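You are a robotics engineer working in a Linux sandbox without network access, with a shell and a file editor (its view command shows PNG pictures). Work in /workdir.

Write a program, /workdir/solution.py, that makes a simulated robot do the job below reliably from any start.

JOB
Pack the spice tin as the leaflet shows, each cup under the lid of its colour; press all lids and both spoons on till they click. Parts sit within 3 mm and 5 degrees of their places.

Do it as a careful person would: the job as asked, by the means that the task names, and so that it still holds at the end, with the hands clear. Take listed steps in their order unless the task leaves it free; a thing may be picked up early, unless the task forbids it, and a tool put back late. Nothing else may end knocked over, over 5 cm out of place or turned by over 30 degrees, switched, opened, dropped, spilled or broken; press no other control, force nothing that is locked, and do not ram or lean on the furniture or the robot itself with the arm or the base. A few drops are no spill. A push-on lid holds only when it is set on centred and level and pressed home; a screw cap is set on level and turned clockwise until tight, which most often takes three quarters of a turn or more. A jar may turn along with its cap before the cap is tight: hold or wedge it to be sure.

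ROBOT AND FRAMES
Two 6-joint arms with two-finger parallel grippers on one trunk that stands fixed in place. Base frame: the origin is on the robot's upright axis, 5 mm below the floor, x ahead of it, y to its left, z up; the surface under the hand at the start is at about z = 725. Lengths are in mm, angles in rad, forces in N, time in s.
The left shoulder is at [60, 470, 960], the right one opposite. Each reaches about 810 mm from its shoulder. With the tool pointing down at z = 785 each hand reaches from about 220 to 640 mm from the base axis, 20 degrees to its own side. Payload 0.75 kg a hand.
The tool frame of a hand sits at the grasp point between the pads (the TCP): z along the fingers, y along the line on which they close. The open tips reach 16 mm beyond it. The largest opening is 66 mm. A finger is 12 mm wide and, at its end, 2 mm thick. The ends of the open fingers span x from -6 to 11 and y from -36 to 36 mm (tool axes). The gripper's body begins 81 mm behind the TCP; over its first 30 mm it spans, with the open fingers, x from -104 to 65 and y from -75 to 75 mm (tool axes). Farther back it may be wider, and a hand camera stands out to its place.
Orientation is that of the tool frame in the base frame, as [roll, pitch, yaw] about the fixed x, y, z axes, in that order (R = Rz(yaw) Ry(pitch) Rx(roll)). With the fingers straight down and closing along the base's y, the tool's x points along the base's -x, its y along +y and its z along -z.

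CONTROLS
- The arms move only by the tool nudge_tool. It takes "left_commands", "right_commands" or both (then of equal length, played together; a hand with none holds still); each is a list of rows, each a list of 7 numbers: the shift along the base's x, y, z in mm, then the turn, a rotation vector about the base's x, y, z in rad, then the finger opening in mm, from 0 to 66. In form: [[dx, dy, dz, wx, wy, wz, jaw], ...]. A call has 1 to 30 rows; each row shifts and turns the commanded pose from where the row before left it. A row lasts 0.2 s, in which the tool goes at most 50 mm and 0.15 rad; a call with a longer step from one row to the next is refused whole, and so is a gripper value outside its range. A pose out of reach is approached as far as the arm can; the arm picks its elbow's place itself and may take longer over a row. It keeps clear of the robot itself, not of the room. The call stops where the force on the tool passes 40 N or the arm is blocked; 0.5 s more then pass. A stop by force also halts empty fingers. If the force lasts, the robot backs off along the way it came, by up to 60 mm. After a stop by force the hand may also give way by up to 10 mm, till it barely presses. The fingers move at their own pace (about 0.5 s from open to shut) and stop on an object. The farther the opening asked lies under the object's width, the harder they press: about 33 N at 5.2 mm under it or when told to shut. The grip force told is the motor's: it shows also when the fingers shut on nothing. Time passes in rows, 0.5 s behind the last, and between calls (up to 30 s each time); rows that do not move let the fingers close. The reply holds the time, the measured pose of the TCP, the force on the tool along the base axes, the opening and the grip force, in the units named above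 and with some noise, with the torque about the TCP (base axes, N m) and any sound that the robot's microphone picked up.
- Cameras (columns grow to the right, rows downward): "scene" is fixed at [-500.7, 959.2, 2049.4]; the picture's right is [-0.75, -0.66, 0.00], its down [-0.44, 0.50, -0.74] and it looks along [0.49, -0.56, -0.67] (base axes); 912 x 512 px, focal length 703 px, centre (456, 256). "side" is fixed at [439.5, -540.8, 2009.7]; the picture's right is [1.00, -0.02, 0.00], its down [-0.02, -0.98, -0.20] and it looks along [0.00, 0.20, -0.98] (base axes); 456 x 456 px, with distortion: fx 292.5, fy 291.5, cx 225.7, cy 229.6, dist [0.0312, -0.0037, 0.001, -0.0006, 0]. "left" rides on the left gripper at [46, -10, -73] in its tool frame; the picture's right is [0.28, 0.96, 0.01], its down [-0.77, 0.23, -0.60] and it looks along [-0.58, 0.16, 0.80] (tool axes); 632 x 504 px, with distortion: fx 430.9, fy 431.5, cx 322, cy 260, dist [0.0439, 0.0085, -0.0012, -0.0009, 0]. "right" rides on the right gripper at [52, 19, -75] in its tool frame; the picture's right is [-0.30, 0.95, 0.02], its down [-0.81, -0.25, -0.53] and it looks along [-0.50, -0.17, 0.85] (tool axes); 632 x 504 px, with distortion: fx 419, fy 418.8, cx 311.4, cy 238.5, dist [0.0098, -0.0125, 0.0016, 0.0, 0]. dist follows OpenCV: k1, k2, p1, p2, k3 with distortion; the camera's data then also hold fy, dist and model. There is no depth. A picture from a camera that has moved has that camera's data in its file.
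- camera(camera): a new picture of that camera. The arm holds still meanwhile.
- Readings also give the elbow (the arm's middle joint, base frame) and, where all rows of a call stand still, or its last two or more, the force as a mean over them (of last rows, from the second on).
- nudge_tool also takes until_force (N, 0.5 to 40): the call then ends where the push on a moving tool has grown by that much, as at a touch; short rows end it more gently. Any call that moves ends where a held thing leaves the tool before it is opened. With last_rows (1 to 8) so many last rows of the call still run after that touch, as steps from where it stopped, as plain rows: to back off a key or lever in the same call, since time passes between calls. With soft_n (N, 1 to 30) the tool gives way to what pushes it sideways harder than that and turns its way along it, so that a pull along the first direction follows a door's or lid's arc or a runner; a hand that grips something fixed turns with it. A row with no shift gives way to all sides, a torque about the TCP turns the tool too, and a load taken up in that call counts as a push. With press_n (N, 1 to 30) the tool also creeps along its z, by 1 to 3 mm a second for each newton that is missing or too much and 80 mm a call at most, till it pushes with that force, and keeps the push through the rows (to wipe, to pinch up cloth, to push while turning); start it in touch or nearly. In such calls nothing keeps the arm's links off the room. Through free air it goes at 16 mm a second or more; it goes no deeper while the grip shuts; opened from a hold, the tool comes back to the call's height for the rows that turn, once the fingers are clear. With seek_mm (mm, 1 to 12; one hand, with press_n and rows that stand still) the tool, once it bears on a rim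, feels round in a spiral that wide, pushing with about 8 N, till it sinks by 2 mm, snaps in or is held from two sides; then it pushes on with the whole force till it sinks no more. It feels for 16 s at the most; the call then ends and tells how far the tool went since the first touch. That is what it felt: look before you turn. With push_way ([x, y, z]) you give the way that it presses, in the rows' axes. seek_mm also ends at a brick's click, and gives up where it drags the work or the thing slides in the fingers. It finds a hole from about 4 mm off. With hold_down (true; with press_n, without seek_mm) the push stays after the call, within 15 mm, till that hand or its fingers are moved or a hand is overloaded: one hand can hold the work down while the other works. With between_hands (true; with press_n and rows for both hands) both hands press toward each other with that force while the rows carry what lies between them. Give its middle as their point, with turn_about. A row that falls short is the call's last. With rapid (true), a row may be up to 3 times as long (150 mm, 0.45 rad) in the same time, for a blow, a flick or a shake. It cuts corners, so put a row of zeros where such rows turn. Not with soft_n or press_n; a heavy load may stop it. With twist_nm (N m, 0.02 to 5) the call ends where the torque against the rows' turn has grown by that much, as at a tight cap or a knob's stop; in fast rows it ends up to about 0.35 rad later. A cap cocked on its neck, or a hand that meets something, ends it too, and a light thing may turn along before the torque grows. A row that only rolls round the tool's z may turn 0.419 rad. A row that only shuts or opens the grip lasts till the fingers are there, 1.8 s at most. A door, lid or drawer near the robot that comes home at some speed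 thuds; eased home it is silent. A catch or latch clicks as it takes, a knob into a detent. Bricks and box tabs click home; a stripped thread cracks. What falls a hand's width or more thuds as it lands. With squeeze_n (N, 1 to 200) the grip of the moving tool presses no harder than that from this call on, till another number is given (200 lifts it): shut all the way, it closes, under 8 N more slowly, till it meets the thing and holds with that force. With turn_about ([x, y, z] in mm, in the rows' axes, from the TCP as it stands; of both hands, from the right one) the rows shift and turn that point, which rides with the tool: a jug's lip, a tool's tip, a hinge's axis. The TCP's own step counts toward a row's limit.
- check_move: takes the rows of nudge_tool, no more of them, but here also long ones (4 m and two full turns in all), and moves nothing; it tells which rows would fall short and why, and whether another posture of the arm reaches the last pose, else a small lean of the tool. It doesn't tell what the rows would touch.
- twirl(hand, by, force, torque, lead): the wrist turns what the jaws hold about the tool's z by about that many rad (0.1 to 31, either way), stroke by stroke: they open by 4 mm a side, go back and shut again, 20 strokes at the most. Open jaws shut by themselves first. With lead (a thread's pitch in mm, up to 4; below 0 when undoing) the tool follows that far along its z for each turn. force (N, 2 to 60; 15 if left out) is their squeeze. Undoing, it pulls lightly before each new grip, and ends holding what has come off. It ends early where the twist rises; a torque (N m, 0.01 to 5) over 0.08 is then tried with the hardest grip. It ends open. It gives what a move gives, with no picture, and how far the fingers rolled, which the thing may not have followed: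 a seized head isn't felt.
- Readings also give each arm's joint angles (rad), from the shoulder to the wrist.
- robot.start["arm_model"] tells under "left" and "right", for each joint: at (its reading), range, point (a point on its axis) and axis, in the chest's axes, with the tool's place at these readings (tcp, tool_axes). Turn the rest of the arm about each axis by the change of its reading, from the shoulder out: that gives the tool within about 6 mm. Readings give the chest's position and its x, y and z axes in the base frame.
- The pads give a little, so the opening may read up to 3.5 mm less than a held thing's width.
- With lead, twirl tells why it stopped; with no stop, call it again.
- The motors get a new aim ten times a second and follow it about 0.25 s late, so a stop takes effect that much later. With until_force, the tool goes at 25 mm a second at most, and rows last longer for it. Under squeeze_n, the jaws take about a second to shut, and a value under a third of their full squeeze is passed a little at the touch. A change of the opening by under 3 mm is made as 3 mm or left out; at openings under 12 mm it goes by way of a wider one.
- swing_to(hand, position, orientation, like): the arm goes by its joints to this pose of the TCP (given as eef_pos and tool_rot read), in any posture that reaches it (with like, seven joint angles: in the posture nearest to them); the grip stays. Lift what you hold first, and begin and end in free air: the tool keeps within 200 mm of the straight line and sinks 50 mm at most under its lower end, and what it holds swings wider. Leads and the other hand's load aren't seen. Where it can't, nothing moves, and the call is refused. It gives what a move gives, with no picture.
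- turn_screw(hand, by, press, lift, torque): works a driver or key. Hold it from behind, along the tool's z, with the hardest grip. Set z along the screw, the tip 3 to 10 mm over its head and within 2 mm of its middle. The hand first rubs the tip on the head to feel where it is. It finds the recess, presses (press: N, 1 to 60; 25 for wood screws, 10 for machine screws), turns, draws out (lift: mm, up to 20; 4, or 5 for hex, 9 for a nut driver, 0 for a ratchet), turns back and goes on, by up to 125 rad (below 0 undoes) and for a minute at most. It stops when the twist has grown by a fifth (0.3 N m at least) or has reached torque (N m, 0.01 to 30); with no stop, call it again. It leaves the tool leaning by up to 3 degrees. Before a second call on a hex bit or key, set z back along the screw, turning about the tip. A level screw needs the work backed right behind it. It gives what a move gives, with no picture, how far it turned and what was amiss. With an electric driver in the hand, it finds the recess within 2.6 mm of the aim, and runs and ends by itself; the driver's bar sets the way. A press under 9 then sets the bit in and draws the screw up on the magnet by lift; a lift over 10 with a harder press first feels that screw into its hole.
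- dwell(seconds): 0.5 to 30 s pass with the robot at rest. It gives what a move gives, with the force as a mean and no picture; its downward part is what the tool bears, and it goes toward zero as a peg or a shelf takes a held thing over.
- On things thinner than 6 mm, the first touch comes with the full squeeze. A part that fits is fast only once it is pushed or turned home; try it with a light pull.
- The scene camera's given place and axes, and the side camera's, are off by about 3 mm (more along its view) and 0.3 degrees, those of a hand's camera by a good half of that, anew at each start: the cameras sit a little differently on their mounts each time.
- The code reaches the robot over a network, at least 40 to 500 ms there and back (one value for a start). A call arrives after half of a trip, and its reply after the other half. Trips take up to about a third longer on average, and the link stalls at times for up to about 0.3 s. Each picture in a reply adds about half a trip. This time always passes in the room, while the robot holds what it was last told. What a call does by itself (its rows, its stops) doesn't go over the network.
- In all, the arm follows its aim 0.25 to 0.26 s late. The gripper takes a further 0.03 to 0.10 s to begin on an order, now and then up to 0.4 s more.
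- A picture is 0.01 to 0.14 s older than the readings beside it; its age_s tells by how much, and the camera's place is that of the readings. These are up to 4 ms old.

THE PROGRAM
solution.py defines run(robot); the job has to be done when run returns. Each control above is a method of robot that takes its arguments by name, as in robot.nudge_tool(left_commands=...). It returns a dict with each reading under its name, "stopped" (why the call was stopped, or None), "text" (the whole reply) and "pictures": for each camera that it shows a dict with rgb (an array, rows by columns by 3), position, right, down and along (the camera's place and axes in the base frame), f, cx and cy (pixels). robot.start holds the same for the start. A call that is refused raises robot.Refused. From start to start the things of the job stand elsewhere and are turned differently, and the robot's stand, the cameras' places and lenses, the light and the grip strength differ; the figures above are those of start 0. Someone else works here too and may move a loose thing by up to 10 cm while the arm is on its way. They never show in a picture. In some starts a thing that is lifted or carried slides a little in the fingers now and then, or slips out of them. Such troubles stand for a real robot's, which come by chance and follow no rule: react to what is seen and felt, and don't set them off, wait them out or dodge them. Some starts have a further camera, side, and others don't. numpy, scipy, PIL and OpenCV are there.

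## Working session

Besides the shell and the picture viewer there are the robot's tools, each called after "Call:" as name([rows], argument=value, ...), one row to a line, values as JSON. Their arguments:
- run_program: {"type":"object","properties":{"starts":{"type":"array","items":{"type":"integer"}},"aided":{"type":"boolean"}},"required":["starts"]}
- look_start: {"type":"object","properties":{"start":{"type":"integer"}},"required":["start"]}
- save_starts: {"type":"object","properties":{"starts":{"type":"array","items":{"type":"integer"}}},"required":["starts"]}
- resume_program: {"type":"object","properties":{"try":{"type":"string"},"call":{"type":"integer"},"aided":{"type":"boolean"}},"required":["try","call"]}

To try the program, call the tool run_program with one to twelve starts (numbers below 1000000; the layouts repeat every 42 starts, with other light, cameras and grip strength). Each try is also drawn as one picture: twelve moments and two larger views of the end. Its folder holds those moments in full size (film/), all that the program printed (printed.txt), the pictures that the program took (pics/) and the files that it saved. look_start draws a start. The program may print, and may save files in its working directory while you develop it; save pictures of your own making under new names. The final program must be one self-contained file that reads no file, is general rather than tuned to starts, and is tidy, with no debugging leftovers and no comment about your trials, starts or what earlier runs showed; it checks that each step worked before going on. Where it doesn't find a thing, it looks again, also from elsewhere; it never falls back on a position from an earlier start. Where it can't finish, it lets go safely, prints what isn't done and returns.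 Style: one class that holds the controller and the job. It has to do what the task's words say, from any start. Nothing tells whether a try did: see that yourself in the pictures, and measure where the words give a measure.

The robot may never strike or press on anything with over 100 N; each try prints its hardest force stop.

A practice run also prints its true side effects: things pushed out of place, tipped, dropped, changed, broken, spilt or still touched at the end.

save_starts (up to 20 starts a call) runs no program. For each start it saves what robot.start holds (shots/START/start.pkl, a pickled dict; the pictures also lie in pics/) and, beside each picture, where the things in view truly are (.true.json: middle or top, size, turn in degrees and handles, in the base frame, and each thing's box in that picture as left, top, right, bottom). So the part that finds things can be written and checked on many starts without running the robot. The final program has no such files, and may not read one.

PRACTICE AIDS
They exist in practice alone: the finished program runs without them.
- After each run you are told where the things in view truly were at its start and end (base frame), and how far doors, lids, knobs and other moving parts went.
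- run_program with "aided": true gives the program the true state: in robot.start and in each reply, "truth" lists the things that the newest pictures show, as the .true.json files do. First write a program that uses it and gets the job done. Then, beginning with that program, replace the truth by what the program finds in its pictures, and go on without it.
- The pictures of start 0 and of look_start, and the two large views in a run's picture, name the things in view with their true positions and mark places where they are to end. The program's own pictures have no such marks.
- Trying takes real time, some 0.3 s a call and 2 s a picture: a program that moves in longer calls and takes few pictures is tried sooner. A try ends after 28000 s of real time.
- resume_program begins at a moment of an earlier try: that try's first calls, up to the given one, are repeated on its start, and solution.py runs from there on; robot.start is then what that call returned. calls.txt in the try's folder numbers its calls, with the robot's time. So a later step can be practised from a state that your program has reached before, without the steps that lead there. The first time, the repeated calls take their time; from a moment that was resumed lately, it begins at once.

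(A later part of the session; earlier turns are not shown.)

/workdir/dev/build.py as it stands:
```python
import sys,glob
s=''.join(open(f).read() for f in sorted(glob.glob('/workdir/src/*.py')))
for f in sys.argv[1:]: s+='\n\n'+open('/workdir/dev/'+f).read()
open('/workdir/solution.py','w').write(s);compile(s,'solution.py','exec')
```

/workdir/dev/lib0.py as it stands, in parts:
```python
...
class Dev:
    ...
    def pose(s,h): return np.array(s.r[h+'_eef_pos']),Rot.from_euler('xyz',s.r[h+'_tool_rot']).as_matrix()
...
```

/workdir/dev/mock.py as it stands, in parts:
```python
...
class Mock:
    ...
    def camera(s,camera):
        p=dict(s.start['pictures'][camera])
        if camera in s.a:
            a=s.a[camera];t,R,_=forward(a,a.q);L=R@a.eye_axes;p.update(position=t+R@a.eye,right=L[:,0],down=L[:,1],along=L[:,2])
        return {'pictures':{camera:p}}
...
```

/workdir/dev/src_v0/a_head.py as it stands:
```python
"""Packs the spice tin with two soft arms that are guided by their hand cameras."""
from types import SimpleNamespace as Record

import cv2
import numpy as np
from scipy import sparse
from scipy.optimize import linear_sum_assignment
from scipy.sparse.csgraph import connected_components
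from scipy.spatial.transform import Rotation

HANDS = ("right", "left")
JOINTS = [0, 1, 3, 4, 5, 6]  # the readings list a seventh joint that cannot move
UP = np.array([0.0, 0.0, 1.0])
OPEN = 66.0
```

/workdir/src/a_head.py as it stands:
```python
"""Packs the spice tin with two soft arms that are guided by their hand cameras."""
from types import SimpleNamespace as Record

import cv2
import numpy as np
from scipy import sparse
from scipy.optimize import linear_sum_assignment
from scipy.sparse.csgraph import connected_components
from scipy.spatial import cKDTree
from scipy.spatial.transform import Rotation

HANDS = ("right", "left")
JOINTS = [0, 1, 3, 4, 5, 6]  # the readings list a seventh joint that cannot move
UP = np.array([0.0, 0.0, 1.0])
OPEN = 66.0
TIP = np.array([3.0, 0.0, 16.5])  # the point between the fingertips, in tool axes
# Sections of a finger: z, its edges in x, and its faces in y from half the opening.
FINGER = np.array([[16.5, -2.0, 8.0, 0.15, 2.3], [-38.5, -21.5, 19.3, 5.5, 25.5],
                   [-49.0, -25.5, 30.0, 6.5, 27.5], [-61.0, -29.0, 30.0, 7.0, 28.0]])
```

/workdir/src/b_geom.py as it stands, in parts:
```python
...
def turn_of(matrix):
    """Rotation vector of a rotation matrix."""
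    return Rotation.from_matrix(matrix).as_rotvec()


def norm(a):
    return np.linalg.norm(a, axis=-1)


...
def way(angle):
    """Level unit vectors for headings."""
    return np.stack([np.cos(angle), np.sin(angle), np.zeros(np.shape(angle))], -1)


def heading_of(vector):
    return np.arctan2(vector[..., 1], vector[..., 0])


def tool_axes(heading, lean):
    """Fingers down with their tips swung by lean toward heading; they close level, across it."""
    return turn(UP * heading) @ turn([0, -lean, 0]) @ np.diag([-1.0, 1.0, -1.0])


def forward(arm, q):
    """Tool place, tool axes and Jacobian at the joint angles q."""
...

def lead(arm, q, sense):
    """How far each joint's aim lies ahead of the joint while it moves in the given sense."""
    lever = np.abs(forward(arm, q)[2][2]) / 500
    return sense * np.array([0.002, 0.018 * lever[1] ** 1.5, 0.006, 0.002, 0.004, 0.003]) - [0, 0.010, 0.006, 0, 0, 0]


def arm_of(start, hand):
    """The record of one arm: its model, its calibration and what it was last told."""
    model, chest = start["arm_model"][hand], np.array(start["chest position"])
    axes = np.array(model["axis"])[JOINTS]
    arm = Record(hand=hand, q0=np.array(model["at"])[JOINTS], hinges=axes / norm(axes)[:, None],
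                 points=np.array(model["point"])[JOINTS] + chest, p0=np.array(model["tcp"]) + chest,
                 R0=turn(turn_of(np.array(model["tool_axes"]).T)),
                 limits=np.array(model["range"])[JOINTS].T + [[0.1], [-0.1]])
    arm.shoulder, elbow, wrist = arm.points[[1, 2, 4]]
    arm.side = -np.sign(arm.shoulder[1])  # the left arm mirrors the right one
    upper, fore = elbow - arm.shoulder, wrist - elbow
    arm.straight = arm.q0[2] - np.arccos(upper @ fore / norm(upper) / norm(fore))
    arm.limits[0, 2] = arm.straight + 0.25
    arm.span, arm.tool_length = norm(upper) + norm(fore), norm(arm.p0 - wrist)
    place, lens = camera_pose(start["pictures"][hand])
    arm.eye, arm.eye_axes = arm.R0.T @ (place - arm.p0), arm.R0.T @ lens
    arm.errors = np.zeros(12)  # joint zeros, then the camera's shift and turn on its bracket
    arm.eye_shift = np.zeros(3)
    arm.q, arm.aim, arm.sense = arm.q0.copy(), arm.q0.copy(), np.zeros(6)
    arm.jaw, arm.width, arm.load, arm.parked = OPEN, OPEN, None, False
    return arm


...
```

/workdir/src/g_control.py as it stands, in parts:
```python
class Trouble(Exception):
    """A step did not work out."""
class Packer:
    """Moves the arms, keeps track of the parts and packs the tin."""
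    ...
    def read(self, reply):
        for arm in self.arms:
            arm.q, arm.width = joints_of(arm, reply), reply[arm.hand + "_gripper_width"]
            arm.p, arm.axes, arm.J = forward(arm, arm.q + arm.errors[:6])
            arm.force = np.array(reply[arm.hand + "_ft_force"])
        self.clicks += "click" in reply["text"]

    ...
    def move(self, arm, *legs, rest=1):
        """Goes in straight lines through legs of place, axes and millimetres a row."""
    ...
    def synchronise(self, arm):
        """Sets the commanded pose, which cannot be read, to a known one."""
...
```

```bash
cd /workdir && cut -c1-170 runs/007_start0/printed.txt | sed -n '1,12p;28,62p'; cut -c1-200 runs/011_start0/printed.txt | sed -n 3,16p
```

```text
up   3.2 dq [ -1.3 -14.3  13.1  17.0   5.9  -4.6] dp [-4.6 -0.3  3.6] dr [10.3 14.8 -1.4] F [-3.5, -2.8, 2.7]
down 5.8 dq [ -5.3 -15.3   9.1  17.0   4.9  -9.6] dp [-2.2 -0.4  4.6] dr [11.5 10.5 -1.4] F [3.0, 2.5, 6.1]
up   7.3 dq [-5.3 27.7 16.1 17.0 -3.1 -9.6] dp [ -5.4  -3.1 -18.5] dr [-15.3  42.9  -0.8] F [-0.8, -0.6, -8.7]
down 9.9 dq [ -5.3 -13.3   4.1  17.0   8.9 -11.6] dp [-1.4 -0.6  5.3] dr [11.5 10.5 -1.4] F [2.5, 2.7, 5.2]
up   11.4 dq [ -5.3  27.7  15.1  17.0  -1.1 -11.6] dp [ -4.8  -3.5 -18.4] dr [-15.3  42.9  -0.8] F [-0.8, -0.3, -7.9]
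down 14.0 dq [ -5.3 -13.3   7.1  17.0   4.9 -11.6] dp [-1.8 -1.1  4.2] dr [11.5 10.5 -1.4] F [0.6, 1.5, 5.8]
up   15.6 dq [ -5.3  32.7  11.1  17.0  -1.1 -11.6] dp [ -4.0  -3.0 -19.5] dr [-15.3  42.9  -0.8] F [1.1, 0.2, -8.5]
down 18.1 dq [ -5.3 -13.3   7.1  17.0   8.9 -11.6] dp [-2.0 -1.0  4.7] dr [10.2 12.0 -1.4] F [0.4, -0.3, 4.8]
up   19.7 dq [ -5.3  29.7  16.1  17.0  -4.1 -11.6] dp [ -4.7  -3.3 -20.0] dr [-15.3  42.9   0.2] F [0.1, -0.9, -7.6]
down 22.3 dq [ -5.3 -11.3   6.1  17.0   4.9 -11.6] dp [-1.5 -0.7  4.2] dr [12.3 11.2 -1.4] F [2.5, 2.7, 6.5]
up   23.8 dq [ -5.3  25.7  22.1  17.0  -6.1 -11.6] dp [ -5.4  -4.0 -18.5] dr [-14.0  41.4  -0.8] F [-0.6, -0.8, -7.6]
down 26.4 dq [ -5.3  -8.3   4.1  17.0   2.9 -11.6] dp [-1.0 -0.1  2.8] dr [12.9  9.0 -1.4] F [1.3, 3.3, 4.7]
away 67.4 dq [ -8.1   3.5   6.3  25.3  11.3 -27.4] dp [-4.2 -0.7 -3.6] dr [ 8.9 25.0  3.8] F [13.0, 4.5, -1.5]
back 70.0 dq [-10.3 -11.3  25.1  16.0 -15.1  -5.6] dp [-0.7 -3.9 -1.9] dr [ 11.6  10.5 -10.4] F [-13.0, -12.8, -1.3]
down 72.5 dq [ -8.3 -11.3  13.1  17.0  -2.1  -9.6] dp [-0.7 -2.4  2.4] dr [12.9  9.0 -6.4] F [-1.5, -2.4, 3.2]
hold 74.1 dq [ -8.3 -11.3  13.1  17.0  -2.1  -9.6] dp [-0.7 -2.4  2.3] dr [12.9  9.0 -6.4] F [-2.5, -2.4, 4.1]
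hold 75.6 dq [ -8.3 -11.3  13.1  17.0  -2.1  -9.6] dp [-0.7 -2.4  2.3] dr [12.9  9.0 -6.4] F [-1.8, -3.4, 4.1]
hold 77.2 dq [ -8.3 -11.3  13.1  17.0  -2.1  -9.6] dp [-0.7 -2.4  2.3] dr [12.9  9.0 -6.4] F [-2.4, -2.5, 3.4]
hold 78.7 dq [ -8.3 -11.3  13.1  17.0  -2.1  -9.6] dp [-0.7 -2.4  2.3] dr [12.9  9.0 -6.4] F [-1.9, -3.2, 4.4]
up   80.3 dq [-6.3 29.7 16.1 17.0 -6.1 -9.6] dp [ -3.7  -3.7 -19.2] dr [-14.0  38.6  -3.7] F [0.6, -1.6, -8.2]
step 81.0 dq [-6.3 27.7 12.7 17.0 -0.7 -9.6] dp [ -3.7  -3.7 -17.1] dr [-14.0  38.6  -3.7] F [6.6, 5.8, -4.1]
step 81.8 dq [-6.3 25.7  9.3 17.0  0.8 -9.6] dp [ -3.2  -3.3 -15.1] dr [-12.0  36.4  -3.7] F [11.4, 9.6, -2.0]
step 82.5 dq [-6.3 23.6  7.9 17.0 -0.8 -9.6] dp [ -2.7  -2.8 -13.8] dr [-10.0  34.2  -3.7] F [13.2, 13.1, -0.3]
step 83.3 dq [-6.3 21.5  4.7 17.0  3.5 -9.6] dp [ -2.4  -2.5 -11.8] dr [-7.3 31.2 -3.6] F [11.0, 9.0, -0.1]
step 84.0 dq [-6.3 17.4  5.4 17.0  2.9 -9.6] dp [ -2.2  -2.2 -10.9] dr [-6.6 30.5 -3.6] F [13.1, 11.8, 0.2]
step 84.8 dq [-6.3 15.2 10.3 17.0  0.2 -9.6] dp [ -2.7  -2.9 -10.9] dr [-4.6 28.2 -3.6] F [12.6, 12.2, 0.4]
step 85.6 dq [-6.3 13.0  7.2 17.0  1.6 -9.6] dp [-2.4 -2.6 -9.2] dr [-3.9 27.5 -3.6] F [6.5, 5.8, 0.0]
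step 86.3 dq [-6.3 10.8  6.1 17.0  1.9 -9.6] dp [-1.9 -2.1 -7.6] dr [-1.3 24.5 -3.6] F [8.0, 7.6, 1.5]
step 87.1 dq [-6.3  8.5  3.1 17.0  3.1 -9.6] dp [-1.6 -1.8 -5.6] dr [ 0.8 22.3 -3.5] F [7.2, 7.0, 2.1]
step 87.8 dq [-6.3  6.2  5.1 17.0  1.4 -9.6] dp [-1.6 -1.9 -5.2] dr [ 2.1 20.8 -3.5] F [8.6, 7.6, 3.0]
step 88.6 dq [-6.3  3.8  6.2 17.0  3.6 -9.6] dp [-1.7 -2.1 -4.2] dr [ 3.5 19.4 -3.5] F [8.1, 7.1, 2.5]
step 89.3 dq [-6.3  1.5 10.4 17.0 -0.1 -9.6] dp [-2.1 -2.7 -3.9] dr [ 3.5 19.4 -3.5] F [5.2, 3.9, 2.0]
step 90.1 dq [-6.3 -0.9  8.6 17.0  0.0 -9.6] dp [-1.7 -2.1 -2.5] dr [ 5.5 17.2 -3.5] F [6.6, 5.2, 3.5]
step 90.8 dq [-6.3 -3.4 11.9 17.0  0.2 -9.6] dp [-2.1 -2.5 -1.8] dr [ 5.5 17.2 -3.5] F [6.9, 6.6, 4.2]
step 91.6 dq [-6.3 -5.9 16.2 17.0 -1.6 -9.6] dp [-2.6 -2.6 -1.7] dr [ 6.8 15.7 -3.5] F [6.8, 5.0, 3.0]
step 92.4 dq [-6.3 -8.4 13.5 17.0 -0.5 -9.6] dp [-2.1 -2.1  0.3] dr [ 9.5 12.7 -3.4] F [4.5, 3.8, 4.2]
step 93.1 dq [ -6.3 -10.9  11.0  17.0   2.6  -9.6] dp [-1.7 -2.1  2.3] dr [ 9.5 12.7 -3.4] F [-0.9, -1.3, 3.0]
step 93.9 dq [ -6.3 -11.5   8.4  17.0   1.7  -9.6] dp [-0.9 -1.3  3.5] dr [12.9  9.0 -3.4] F [1.3, 1.1, 5.4]
step 94.6 dq [-6.3 -9.0  5.9 17.0 -0.2 -9.6] dp [-0.5 -0.8  2.2] dr [13.6  8.3 -3.4] F [0.9, 0.9, 5.0]
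step 95.4 dq [-6.3 -6.7  3.5 17.0  0.9 -9.6] dp [ 0.0 -0.5  2.1] dr [13.6  8.3 -3.4] F [1.9, 2.2, 5.5]
step 96.1 dq [-6.3 -9.3  6.1 17.0 -1.1 -9.6] dp [-0.4 -1.0  2.2] dr [12.9  9.0 -3.4] F [2.1, 1.8, 6.2]
step 96.9 dq [-6.3 -7.0  5.8 17.0  0.9 -9.6] dp [-0.1 -0.8  2.2] dr [12.9  9.0 -3.4] F [2.5, 1.9, 5.4]
step 97.7 dq [-6.3 -7.7  3.5 17.0  3.9 -9.6] dp [-0.2 -0.8  3.1] dr [12.9  9.0 -3.4] F [2.6, 1.1, 5.2]
step 98.4 dq [-6.3 -6.5  1.3 17.0  3.9 -9.6] dp [ 0.2 -0.4  3.1] dr [13.6  8.3 -3.4] F [3.5, 2.3, 5.0]
step 99.2 dq [-6.3 -9.3  4.1 17.0  1.9 -9.6] dp [-0.4 -0.7  3.5] dr [13.6  8.3 -3.4] F [2.6, 1.8, 5.5]
dwell t 4.6 cmd [ 330. -330.  900.] p [ 327.4 -330.   891.9] dq [ -4.4 -26.1   1.    2.2  -5.6  -9.2] F [10.1  7.4 -1.7] tau [  487.   132. -3683.   435. -2024.    76.] None
j t 7.3 cmd [ 249.9 -324.8  856. ] p [ 251.9 -325.   854.9] dq [ 0.6 -1.1 -0.   4.2  8.4  3.8] F [1.7 0.2 2.8] tau [ -159. -1319. -1542.  -199.  -625.   -56.] None
j t 10.1 cmd [ 330. -330.  900.] p [ 322.  -331.8  887.8] dq [ -4.4 -26.1 -18.   -1.8   1.4  -9.2] F [-0.3  1.6 -7.1] tau [ 341. 2334. 1768.  406.  110.  116.] None
j t 12.8 cmd [ 249.9 -324.8  856. ] p [ 251.5 -325.4  855.4] dq [ 2.6  1.9 -2.   4.2 10.4  5.8] F [ 1.5 -0.1  3.3] tau [ -126. -1323. -1411.  -259.  -452.  -109.] None
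j t 15.6 cmd [ 330. -330.  900.] p [ 323.7 -332.9  889.2] dq [ -1.4 -26.1 -11.   -1.8  -5.6  -0.2] F [-0.2  1.6 -7.1] tau [ 449. 2474. 1883.  241.  230.    1.] None
reach 600 q2 1.138 t 19.4 cmd [607.8  -8.6 909.3] p [607.  -14.6 895.8] dq [  7.2  -6.1 -16.8 -26.8  -7.8  30.2] F [-14.5 -11.    3.2] tau [ 607. -694. 2978.  -30. 1607.  -41.] None
reach 630 q2 0.890 t 20.3 cmd [630.8  10.7 909.3] p [630.1   4.5 898.9] dq [  7.1   3.7 -28.4 -12.9   4.   16.3] F [-21.1 -15.7   1.7] tau [1061. -123. 3604.  -29. 1726.  -75.] None
reach 645 q2 0.725 t 21.3 cmd [642.2  20.4 909.3] p [641.2  15.2 896. ] dq [  4.1   0.7 -31.6  -5.6   7.2  10. ] F [-21.4 -19.4   2.3] tau [-856. -350. 3182.    8. 1878.   57.] None
reach 655 q2 0.580 t 22.3 cmd [649.9  26.8 909.3] p [648.5  22.8 895.7] dq [  4.1   2.9 -36.1  -2.5  11.5   4.8] F [-23.  -21.5   2.4] tau [-1301.  -280.  2899.   -75.  2105.    22.] None
reach 660 q2 0.481 t 23.3 cmd [653.7  30.1 909.3] p [652.   26.3 894.9] dq [  2.1   6.4 -48.1   1.6  19.    2.7] F [-25.  -22.6   2. ] tau [-979.  226. 3009.  -10. 2404.   76.] None
reach 663 q2 0.400 t 24.2 cmd [656.   32.  909.3] p [653.8  28.4 895.1] dq [  2.1  17.9 -68.2   2.7  27.6  -0.3] F [-23.5 -20.    2.2] tau [-177. -141. 2254.   27. 2106.   40.] None
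down t 31.9 cmd [ 325. -260.  760.] p [ 324.6 -262.2  758.5] dq [ 3.3 -2.9 -2.1  0.5 -1.7  4.1] F [1.  1.1 6.6] tau [  163. -2060. -1269.   -74.   172.   -80.] None
down t 33.5 cmd [ 325. -260.  745.] p [ 323.7 -263.1  743.4] dq [ 3.3 -1.9 -3.5  0.5 -4.3  4.1] F [-1.5 -2.4  5.9] tau [-231. -937.  808. -196. 1009.  -89.] None
down t 34.9 cmd [ 325. -260.  735.] p [ 323.8 -263.1  740.8] dq [  5.3  21.7  -5.9   2.6 -25.5   4.1] F [-6.9 -7.3 30. ] tau [ -551. -7149.   886.   -82.  2778.    49.] None
```

View /workdir/start0/pics/000_scene.png

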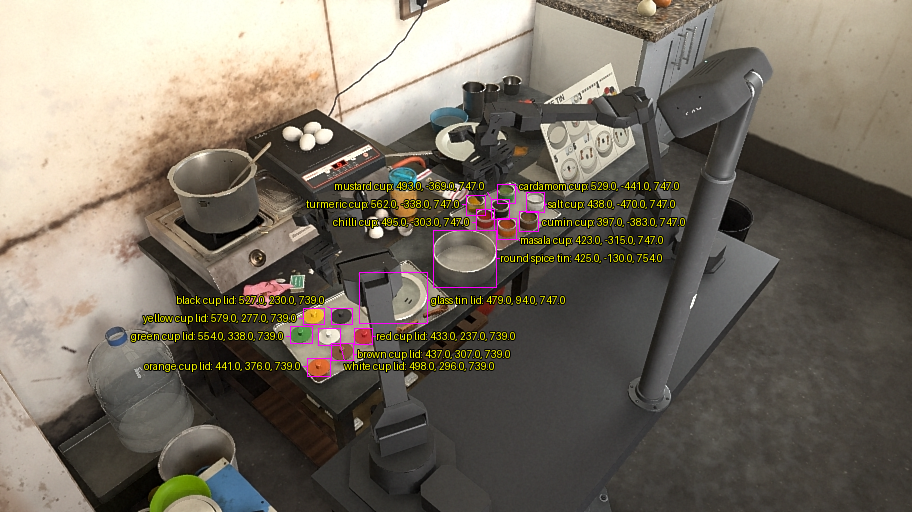

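```bash
cd /workdir && cat v/reach.py; cat dev/t1.py; sed -n '/^def run/,$p' runs/006_start5/solution.py; python -c "
import json;d=json.load(open('shots/0/pics/000_left.true.json'));print(d if isinstance(d,dict) else d[:3]);print([t['name'] for t in d])"; ls shots/0 shots/0/pics
```

```text
from PIL import Image
import pickle,json,numpy as np,cv2
L=np.array([60,470]);R=np.array([60,-470])
tiles=[]
for i in range(40):
    d=pickle.load(open(f'/workdir/shots/{i}/start.pkl','rb'))
    t=json.load(open(f'/workdir/shots/{i}/pics/000_scene.true.json'))['things']
    t={x['name']:x for x in t}
    cups=np.array([x['centre'][:2] for n,x in t.items() if n.endswith('cup')])
    lids=np.array([x['centre'][:2] for n,x in t.items() if n.endswith('cup lid')])
    tin=np.array(t['round spice tin']['centre'][:2]);g=np.array(t['glass tin lid']['centre'][:2])
    n=lambda a:np.linalg.norm(a,axis=-1).round().astype(int)
    print(i,'tin R,L',n(tin-R),n(tin-L),' glass R,L',n(g-R),n(g-L),' cups R',n(cups-R).min(),n(cups-R).max(),' lids L',n(lids-L).min(),n(lids-L).max(),'z',t['round spice tin']['foot_top_z'][0], 'tilt',max(x['tilt'] for x in t.values()), 'mingap',(np.sort(np.linalg.norm(cups[:,None]-cups,axis=-1),1)[:,1].min()-t['salt cup']['size'][0]).round())
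    p=d['pictures']['side']
    if -p['along'][2]<-d['pictures']['scene']['along'][2]: p=d['pictures']['scene']
    s=2.2
    X,Y=np.meshgrid(np.arange(800,150,-s),np.arange(650,-700,-s),indexing='ij')
    P=np.stack([X,Y,X*0+735],-1)-p['position']
    z=P@p['along'];u=P@p['right']/z;v=P@p['down']/z
    k=1+p.get('dist',[0])[0]*(u*u+v*v)
    im=cv2.remap(p['rgb'],(u*k*p['f']+p['cx']).astype('f'),(v*k*p['f']+p['cy']).astype('f'),cv2.INTER_CUBIC)
    for c in (L,R):
        cv2.circle(im,(int((650-c[1])/s),int((800-c[0])/s)),int(590/s),(255,0,0),1)
        cv2.circle(im,(int((650-c[1])/s),int((800-c[0])/s)),int(690/s),(0,255,255),1)
    cv2.putText(im,str(i),(5,25),0,1,(255,255,0),2)
    tiles.append(im)
sel=[0,2,7,8,9,10,21,24,25,27,29,30,36,11,34]
tiles=[tiles[i] for i in sel]
Image.fromarray(np.vstack([np.hstack(tiles[r*3:r*3+3]) for r in range(5)])).save('v/a.png')
exec(open('/workdir/dev/off.py').read())
ims=[]
for st in (0,5,12):
    T,arms,V=load6(st);s=T['round spice tin']['size'][0]/173
    def near(c,h,n=12): return sorted([v for v in V if v.arm.hand==h and sample(v,project(v,(c+20*way(np.arange(12)))[None]))[1].mean()>.8],key=lambda v:norm(v.C-c))[:n]
    for name,kind,h in (('round spice tin',TIN,'right'),('salt cup',CUP,'right'),('chilli cup',CUP,'right'),('white cup lid',LID,'left'),('red cup lid',LID,'left'),('glass tin lid',GLASS,'left')):
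        c=np.r_[T[name]['centre'][:2],T[name]['foot_top_z'][0]];VV=near(c,h);t0=time.time()
        t=detect(VV,kind,s,c,25)[0];t1=time.time()
        if kind is GLASS: t.axes=turn(UP*np.radians(T[name]['yaw']+90))
        q=fit(VV,t,[1,1,2,0,0,.01,.01]);print(st,name,round(t.score,2),t.at-c,round(t.size/s,4),np.array(q),round(t1-t0,2),round(time.time()-t1,2))
        if st==0: ims.append(crop(VV[0],t))
    g=t;VV=[v for v in V if norm((v.C-g.at)[:2])<260][:50]
    for t in detect(VV,SPOON,s,g.at+[-90,0,0],130,3):
        W=near(t.at,'left')+near(t.at,'right');q=fit(W,t,[1,1,.1,0,0,.03,0]) if W else 0;print('spoon',t.score,t.at,q,len(W))
        if t.score>.25: ims+=[crop(w,t) for w in W[:2]]
grid(ims,5,rgb=True)
def run(robot):
    d=Dev(robot);rng=np.random.default_rng(1)
    T=dict(d.T)
    try:
        d.go('left',[330,480,1000],toolR(0))
        for h,sg in (('right',-1),('left',1)):
            S=np.array([60,470*sg])
            if h=='right': objs=[t for n,t in T.items() if n.endswith('cup')]+[T['round spice tin']]*5
            else: objs=[t for n,t in T.items() if n.endswith('cup lid')]+[T['glass tin lid']]*4+[T['round spice tin']]*2
            n=0
            while n<70:
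                o=objs[rng.integers(len(objs))]
                p=np.array(o['centre'])+[*rng.normal(size=2)*20,0];p[2]=T['round spice tin']['foot_top_z'][0]+rng.uniform(110,260)
                v=p[:2]-S;r=np.linalg.norm(v);head=np.arctan2(v[1],v[0])
                tilt=rng.uniform(-0.25,0.65)
                R=toolR(head+rng.normal()*0.4,tilt,rng.normal()*0.5)
                w=p-200*R[:,2]-[*S,960]
                if np.linalg.norm(w)>595 or p[1]<T['round spice tin']['centre'][1]-290: continue
                if d.go(h,p,R) is None: continue
                d.cam(h);n+=1
                if n%7==0:
                    for k in range(2):
                        q=d.qc[h]+rng.normal(size=6)*0.012;d.path(h,[q,q]);d.cam(h)
            d.go(h,[330,420*sg,1000],toolR(0))
    finally: d.save()
{'time_s': 0.0, 'things': [{'name': 'round spice tin', 'centre': [425.0, -130.0, 754.0], 'size': [173.0, 173.0, 58.0], 'yaw': 1.0, 'tilt': 0, 'foot_top_z': [725.0, 783.0]}, {'name': 'salt cup', 'centre': [438.0, -470.0, 747.0], 'size': [54.0, 54.0, 36.0], 'yaw': -66.0, 'tilt': 0, 'foot_top_z': [729.0, 765.0]}, {'name': 'turmeric cup', 'centre': [562.0, -338.0, 747.0], 'size': [54.0, 54.0, 36.0], 'yaw': -172.0, 'tilt': 0, 'foot_top_z': [729.0, 765.0]}, {'name': 'mustard cup', 'centre': [493.0, -369.0, 747.0], 'size': [54.0, 54.0, 36.0], 'yaw': -179.0, 'tilt': 0, 'foot_top_z': [729.0, 765.0]}, {'name': 'chilli cup', 'centre': [495.0, -303.0, 747.0], 'size': [54.0, 54.0, 36.0], 'yaw': 42.0, 'tilt': 0, 'foot_top_z': [729.0, 765.0]}, {'name': 'cardamom cup', 'centre': [529.0, -441.0, 747.0], 'size': [54.0, 54.0, 36.0], 'yaw': 22.0, 'tilt': 0, 'foot_top_z': [729.0, 765.0]}, {'name': 'masala cup', 'centre': [423.0, -315.0, 747.0], 'size': [54.0, 54.0, 36.0], 'yaw': -122.0, 'tilt': 0, 'foot_top_z':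 [729.0, 765.0]}, {'name': 'cumin cup', 'centre': [397.0, -383.0, 747.0], 'size': [54.0, 54.0, 36.0], 'yaw': 148.0, 'tilt': 0, 'foot_top_z': [729.0, 765.0]}, {'name': 'white cup lid', 'centre': [498.0, 296.0, 739.0], 'size': [53.0, 53.0, 19.0], 'yaw': 113.0, 'tilt': 0, 'foot_top_z': [729.0, 748.0], 'box': [303, 80, 379, 158]}, {'name': 'yellow cup lid', 'centre': [579.0, 277.0, 739.0], 'size': [53.0, 53.0, 19.0], 'yaw': -145.0, 'tilt': 0, 'foot_top_z': [729.0, 748.0], 'box': [251, 177, 317, 237]}, {'name': 'black cup lid', 'centre': [527.0, 230.0, 739.0], 'size': [53.0, 53.0, 19.0], 'yaw': -134.0, 'tilt': 0, 'foot_top_z': [729.0, 748.0], 'box': [203, 89, 278, 164]}, {'name': 'red cup lid', 'centre': [433.0, 237.0, 739.0], 'size': [53.0, 53.0, 19.0], 'yaw': 148.0, 'tilt': 0, 'foot_top_z': [729.0, 748.0], 'box': [243, -1, 327, 35]}, {'name': 'green cup lid', 'centre': [554.0, 338.0, 739.0], 'size': [53.0, 53.0, 19.0], 'yaw': -153.0, 'tilt': 0, 'foot_top_z': [729.0, 748.0], 'box': [333, 174, 400, 234]}, {'name': 'orange cup lid', 'centre': [441.0, 376.0, 739.0], 'size': [53.0, 53.0, 19.0], 'yaw': -38.0, 'tilt': 0, 'foot_top_z': [729.0, 748.0], 'box': [443, 30, 530, 120]}, {'name': 'brown cup lid', 'centre': [437.0, 307.0, 739.0], 'size': [53.0, 53.0, 19.0], 'yaw': 89.0, 'tilt': 0, 'foot_top_z': [729.0, 748.0], 'box': [349, -1, 436, 80]}, {'name': 'glass tin lid', 'centre': [479.0, 94.0, 747.0], 'size': [182.0, 182.0, 35.0], 'yaw': -168.0, 'tilt': 0, 'foot_top_z': [729.0, 764.0], 'box': [-14, -8, 190, 106]}]}
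shots/0:
pics
start.pkl

shots/0/pics:
000_left.json
000_left.png
000_left.true.json
000_right.json
000_right.png
000_right.true.json
000_scene.json
000_scene.png
000_scene.true.json
000_side.json
000_side.png
000_side.true.jsonTraceback (most recent call last):
  File "<string>", line 2, in <module>
    import json;d=json.load(open('shots/0/pics/000_left.true.json'));print(d if isinstance(d,dict) else d[:3]);print([t['name'] for t in d])
                                                                                                                      ~^^^^^^^^
TypeError: string indices must be integers, not 'str'
```

```bash
cd /workdir && python v/reach.py | cut -c1-110; cat > dev/t3.py <<'E'
import json,numpy as np
A={}
for i in range(40):
    for t in json.load(open(f'shots/{i}/pics/000_scene.true.json'))['things']:
        n=t['name'];k='cup' if n.endswith('cup') else 'lid' if n.endswith('cup lid') else n
        A.setdefault(k,[]).append(t['centre'])
for k,v in A.items(): print(k,len(v),np.min(v,0),np.max(v,0),np.mean(v,0).round())
E
python dev/t3.py
```

```text
0 tin R,L 499 702  glass R,L 703 563  cups R 348 519  lids L 392 554 z 725.0 tilt 0 mingap 12.0
1 tin R,L 581 668  glass R,L 734 466  cups R 363 522  lids L 243 395 z 724.0 tilt 0 mingap 16.0
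2 tin R,L 455 776  glass R,L 622 639  cups R 252 393  lids L 496 640 z 719.0 tilt 0 mingap 17.0
3 tin R,L 547 676  glass R,L 690 501  cups R 304 472  lids L 282 426 z 714.0 tilt 0 mingap 12.0
4 tin R,L 608 547  glass R,L 812 397  cups R 340 502  lids L 254 401 z 721.0 tilt 0 mingap 16.0
5 tin R,L 622 585  glass R,L 820 433  cups R 340 515  lids L 258 393 z 711.0 tilt 0 mingap 16.0
6 tin R,L 583 704  glass R,L 699 503  cups R 353 508  lids L 275 468 z 727.0 tilt 0 mingap 13.0
7 tin R,L 541 774  glass R,L 685 611  cups R 289 460  lids L 438 576 z 717.0 tilt 0 mingap 12.0
8 tin R,L 606 691  glass R,L 821 576  cups R 441 595  lids L 393 540 z 719.0 tilt 0 mingap 14.0
9 tin R,L 640 667  glass R,L 850 535  cups R 466 604  lids L 358 481 z 727.0 tilt 0 mingap 14.0
10 tin R,L 691 606  glass R,L 898 509  cups R 465 638  lids L 386 534 z 714.0 tilt 0 mingap 13.0
11 tin R,L 473 578  glass R,L 692 416  cups R 304 476  lids L 177 313 z 725.0 tilt 0 mingap 12.0
12 tin R,L 636 684  glass R,L 808 541  cups R 366 549  lids L 413 562 z 723.0 tilt 0 mingap 13.0
13 tin R,L 431 707  glass R,L 675 530  cups R 350 506  lids L 287 425 z 718.0 tilt 0 mingap 13.0
14 tin R,L 548 763  glass R,L 705 616  cups R 302 459  lids L 471 626 z 714.0 tilt 0 mingap 21.0
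15 tin R,L 550 655  glass R,L 693 452  cups R 301 471  lids L 226 374 z 719.0 tilt 0 mingap 18.0
16 tin R,L 555 733  glass R,L 734 618  cups R 294 468  lids L 455 591 z 725.0 tilt 0 mingap 15.0
17 tin R,L 575 612  glass R,L 767 509  cups R 278 447  lids L 378 532 z 729.0 tilt 0 mingap 18.0
18 tin R,L 567 720  glass R,L 723 536  cups R 319 505  lids L 316 457 z 727.0 tilt 0 mingap 13.0
19 tin R,L 616 646  glass R,L 798 504  cups R 479 617  lids L 300 447 z 713.0 tilt 0 mingap 14.0
20 tin R,L 516 680  glass R,L 713 567  cups R 270 448  lids L 373 532 z 712.0 tilt 0 mingap 18.0
21 tin R,L 584 713  glass R,L 818 580  cups R 333 517  lids L 452 601 z 710.0 tilt 0 mingap 12.0
22 tin R,L 533 777  glass R,L 690 621  cups R 303 462  lids L 432 568 z 715.0 tilt 0 mingap 12.0
23 tin R,L 654 707  glass R,L 840 576  cups R 394 564  lids L 415 556 z 726.0 tilt 0 mingap 15.0
24 tin R,L 651 761  glass R,L 819 610  cups R 397 598  lids L 486 623 z 720.0 tilt 0 mingap 14.0
25 tin R,L 619 807  glass R,L 709 602  cups R 478 616  lids L 317 496 z 718.0 tilt 0 mingap 13.0
26 tin R,L 514 748  glass R,L 707 622  cups R 278 431  lids L 471 625 z 729.0 tilt 0 mingap 13.0
27 tin R,L 576 735  glass R,L 818 618  cups R 464 604  lids L 427 564 z 718.0 tilt 0 mingap 13.0
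28 tin R,L 620 650  glass R,L 815 494  cups R 495 635  lids L 310 456 z 711.0 tilt 0 mingap 11.0
29 tin R,L 666 567  glass R,L 891 489  cups R 396 562  lids L 343 473 z 715.0 tilt 0 mingap 16.0
30 tin R,L 679 573  glass R,L 833 414  cups R 475 627  lids L 204 356 z 718.0 tilt 0 mingap 13.0
31 tin R,L 501 695  glass R,L 739 595  cups R 298 499  lids L 410 555 z 718.0 tilt 0 mingap 15.0
32 tin R,L 508 649  glass R,L 718 528  cups R 240 437  lids L 334 499 z 712.0 tilt 0 mingap 14.0
33 tin R,L 582 563  glass R,L 780 412  cups R 315 526  lids L 221 364 z 728.0 tilt 0 mingap 31.0
34 tin R,L 599 534  glass R,L 831 367  cups R 367 532  lids L 222 378 z 726.0 tilt 0 mingap 13.0
35 tin R,L 499 603  glass R,L 712 450  cups R 265 445  lids L 259 396 z 726.0 tilt 0 mingap 12.0
36 tin R,L 441 803  glass R,L 626 640  cups R 207 372  lids L 475 618 z 718.0 tilt 0 mingap 19.0
37 tin R,L 627 572  glass R,L 824 453  cups R 384 580  lids L 332 477 z 724.0 tilt 0 mingap 19.0
38 tin R,L 626 617  glass R,L 839 514  cups R 362 553  lids L 391 544 z 727.0 tilt 0 mingap 12.0
39 tin R,L 557 598  glass R,L 756 462  cups R 351 517  lids L 276 414 z 712.0 tilt 0 mingap 14.0
round spice tin 40 [ 294. -239.  737.] [585.  71. 760.] [459. -66. 748.]
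cup 280 [ 265. -577.  731.] [674. -90. 752.] [ 457. -309.  742.]
lid 280 [211. 111. 723.] [672. 573. 743.] [462. 366. 733.]
glass tin lid 40 [340. -11. 730.] [590. 296. 752.] [480. 159. 741.]
```

View /workdir/v/a.png

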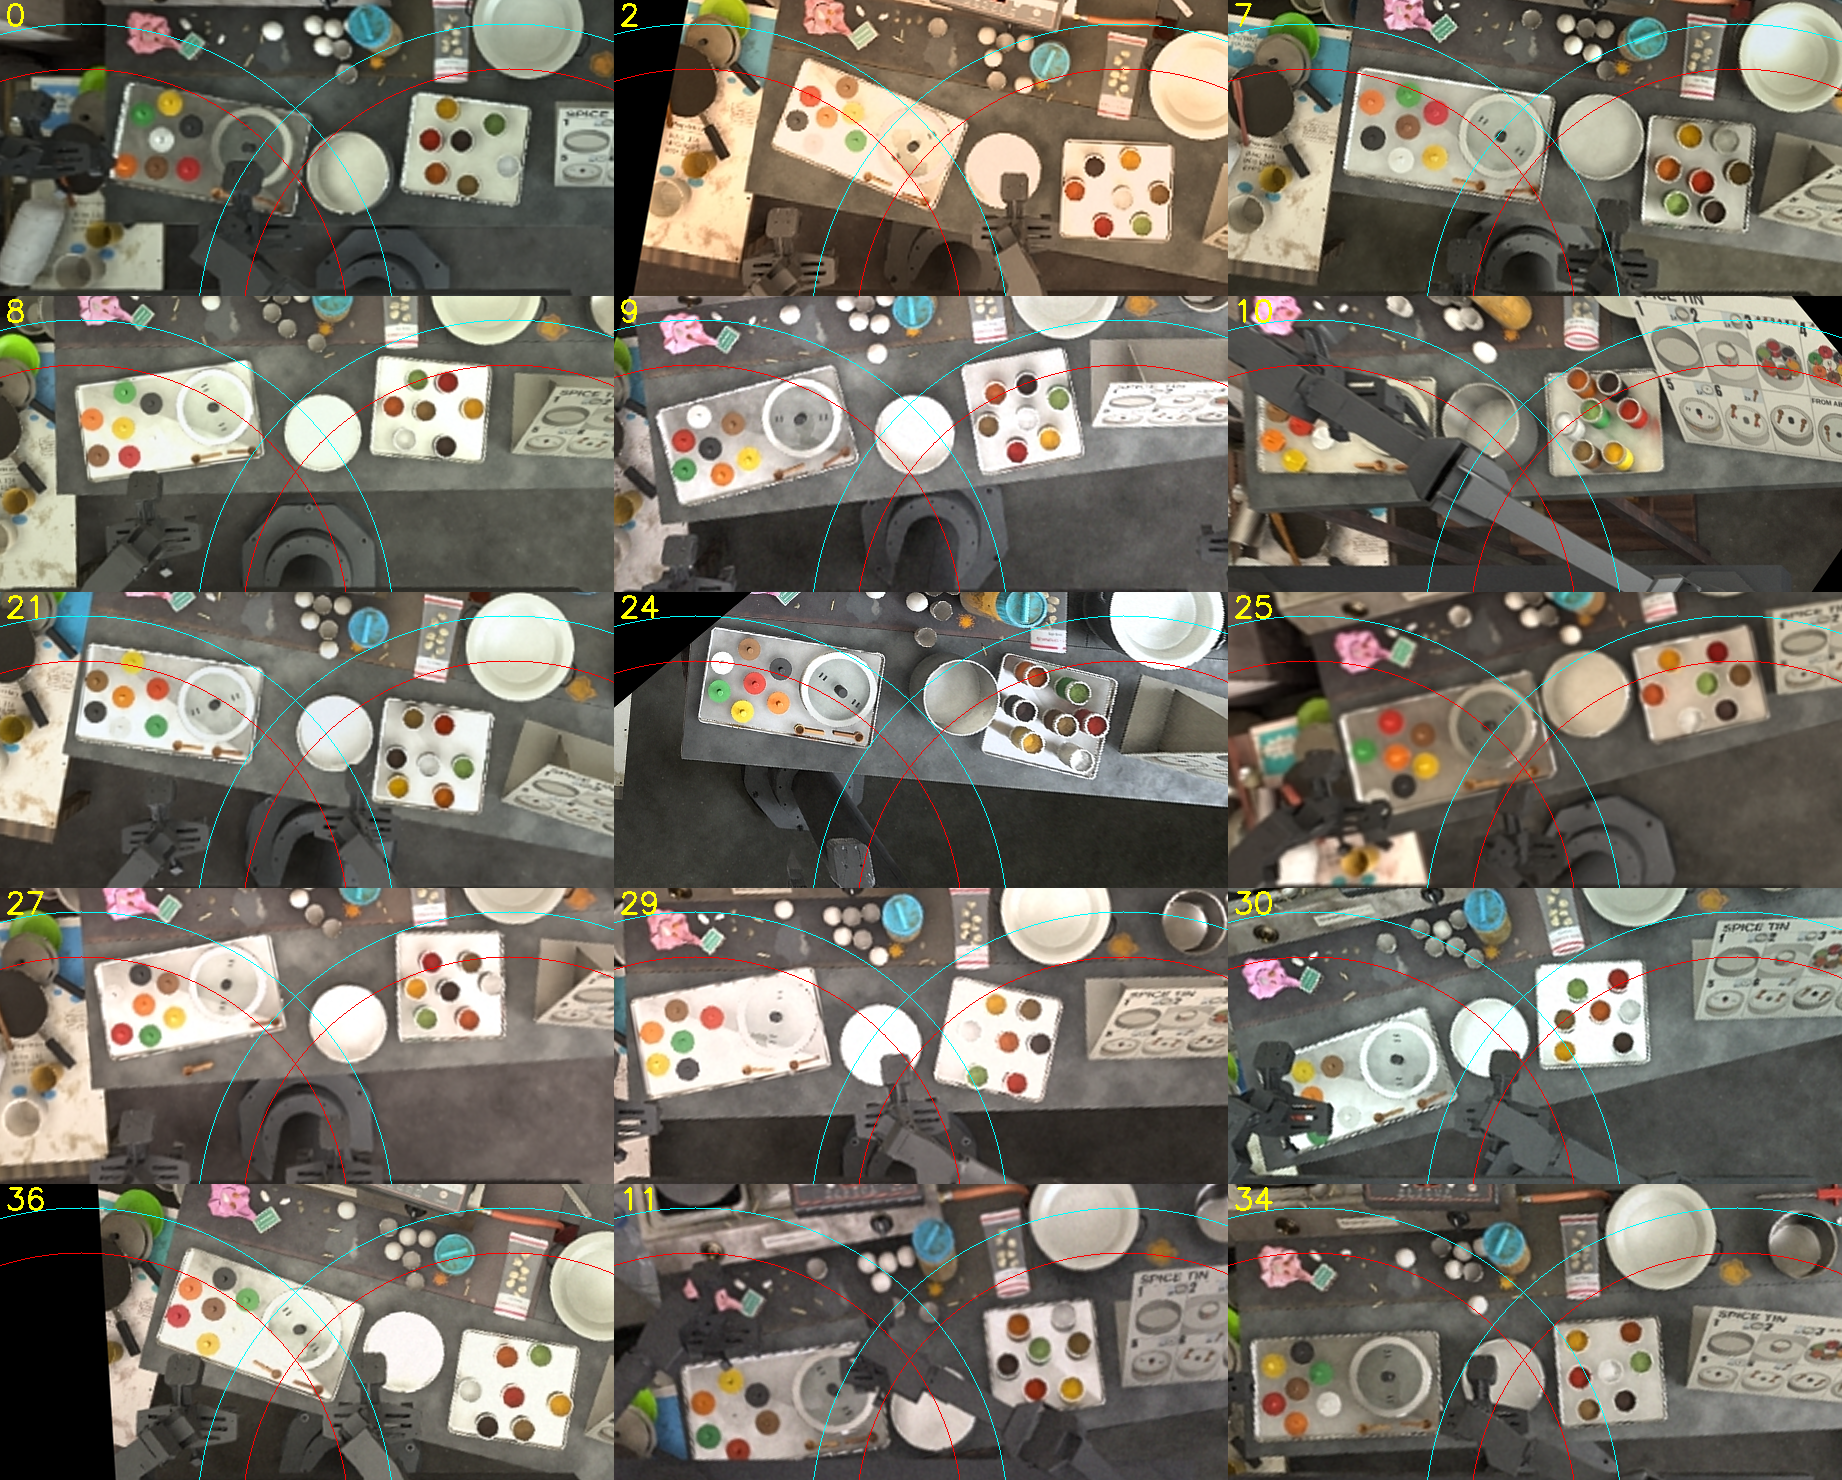

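```bash
cd /workdir && python - <<'E'
s=open('src/b_geom.py').read()
a=s.index('    lever = np.abs(forward');b=s.index('def arm_of')
s=s[:a]+'''    lever = np.abs(forward(arm, q)[2][2]) / 500
    friction = np.array([0.0015, 0.004 + 0.015 * lever[1], 0.004, 0.001, 0.003, 0.0015])
    return sense * friction - lever * [0, 0.024, 0.011, 0, 0, 0]


'''+s[b:]
s=s.replace('''def lead(arm''','''def bearing(arm, place):
    return heading_of(place - arm.shoulder)


def stretch(arm, p, R):
    """How far the wrist lies from the shoulder at a tool pose."""
    return norm(p - arm.tool_length * R[:, 2] - arm.shoulder)


def lead(arm''')
open('src/b_geom.py','w').write(s)
s=open('src/a_head.py').read()
s=s.replace('OPEN = 66.0\n','OPEN = 66.0\nREACH = 593.0  # of the wrist from the shoulder\nHIGH = 1085.0  # a tool at this height clears everything on the table\n')
open('src/a_head.py','w').write(s)
E
cat > dev/x_surv.py <<'E'
import pickle
def gaze(arm,spot,height,swing,lean):
    axes=tool_axes(bearing(arm,spot)+swing*arm.side,lean)
    ray=axes@arm.eye_axes@[0,-0.2,1];eye=axes@arm.eye
    place=spot+ray*(height+eye[2]-spot[2])/ray[2]-eye
    while stretch(arm,place,axes)>REACH-5: place=place-5*way(bearing(arm,place))
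    return place,axes
def run(robot):
    P=Packer(robot);P.read(robot.start);log=[];pics=[];T={t['name']:t for t in robot.start.get('truth',[])}
    def mv(a,*legs,**k):
        q=a.q;ok=P.move(a,*legs,**k);log.append((a.hand,a.p-legs[-1][0],a.aim-a.q,a.sense.copy(),a.q,a.q-q,a.J,a.force))
        if not ok or norm(a.p-legs[-1][0])>30 or norm(turn_of(a.axes@legs[-1][1].T))>.2: raise Trouble(str((ok,a.hand,a.p,legs[-1][0],a.q)))
    def cam(a,tag): pics.append((a.hand,tag,a.q,a.width,robot.camera(camera=a.hand)['pictures'][a.hand]))
    def park(a): mv(a,(a.p*[1,1,0]+UP*HIGH-30*way(bearing(a,a.p)),a.axes,45),(a.shoulder*[1,1,0]+300*way(a.side*.45)+UP*HIGH,tool_axes(a.side*.45,0),45))
    try:
        for a in P.arms: park(a);P.synchronise(a)
        for a in P.arms:
            for x,y,swing,lean in ((400,470,-.6,-.3),(560,450,.5,-.1),(560,270,-.8,0),(380,280,.9,-.3),(370,80,-.5,-.2),(540,60,.4,.1),(450,-120,-.3,.15)):
                mv(a,(*gaze(a,np.array([x,-a.side*y,720.]),HIGH,swing,lean),45),rest=2);cam(a,'high')
            f=lambda n:np.mean([t['centre'] for k,t in T.items() if k.endswith(n)],0)*[1,1,0]+UP*720 if T else np.array([450,-a.side*200,720.])
            tin,glass=f('spice tin'),f('glass tin lid');own=f('cup') if a is P.right else f('cup lid')
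            mid=(tin+own)/2 if a is P.right else glass
            for spot,z,swing,lean in ((glass if a is P.right else tin,230,.3,.45),(tin,150,-.2,.5),(tin,190,.8,.1),(mid,170,-1.1,0),(mid,200,1.3,-.25),(own,140,0,.3),(own,170,-.7,-.25),(own,200,.7,-.1)):
                mv(a,(*gaze(a,spot,720+z,swing,lean),45),rest=2);cam(a,'low')
            if a is P.left:
                for spot,z,swing,lean in ((glass+[-115,50,0],100,0,.1),(glass+[-115,-40,0],100,.5,.3)):
                    mv(a,(*gaze(a,spot,720+z,swing,lean),45),rest=2);cam(a,'close')
            park(a)
    except Trouble as e: print('ABORT',e)
    pickle.dump((robot.start,log,pics),open('log.pkl','wb'));print(len(log),np.max([norm(e[1]) for e in log]))
E
python dev/mock.py x_surv.py 0; python dev/mock.py x_surv.py 9; python dev/build.py x_surv.py
```

```text
36 10.489175919773809
sim 127.6000000000011 calls 38 cpu 1.4105653762817383
36 7.1484162307964825
sim 128.6000000000011 calls 38 cpu 1.3001515865325928
```

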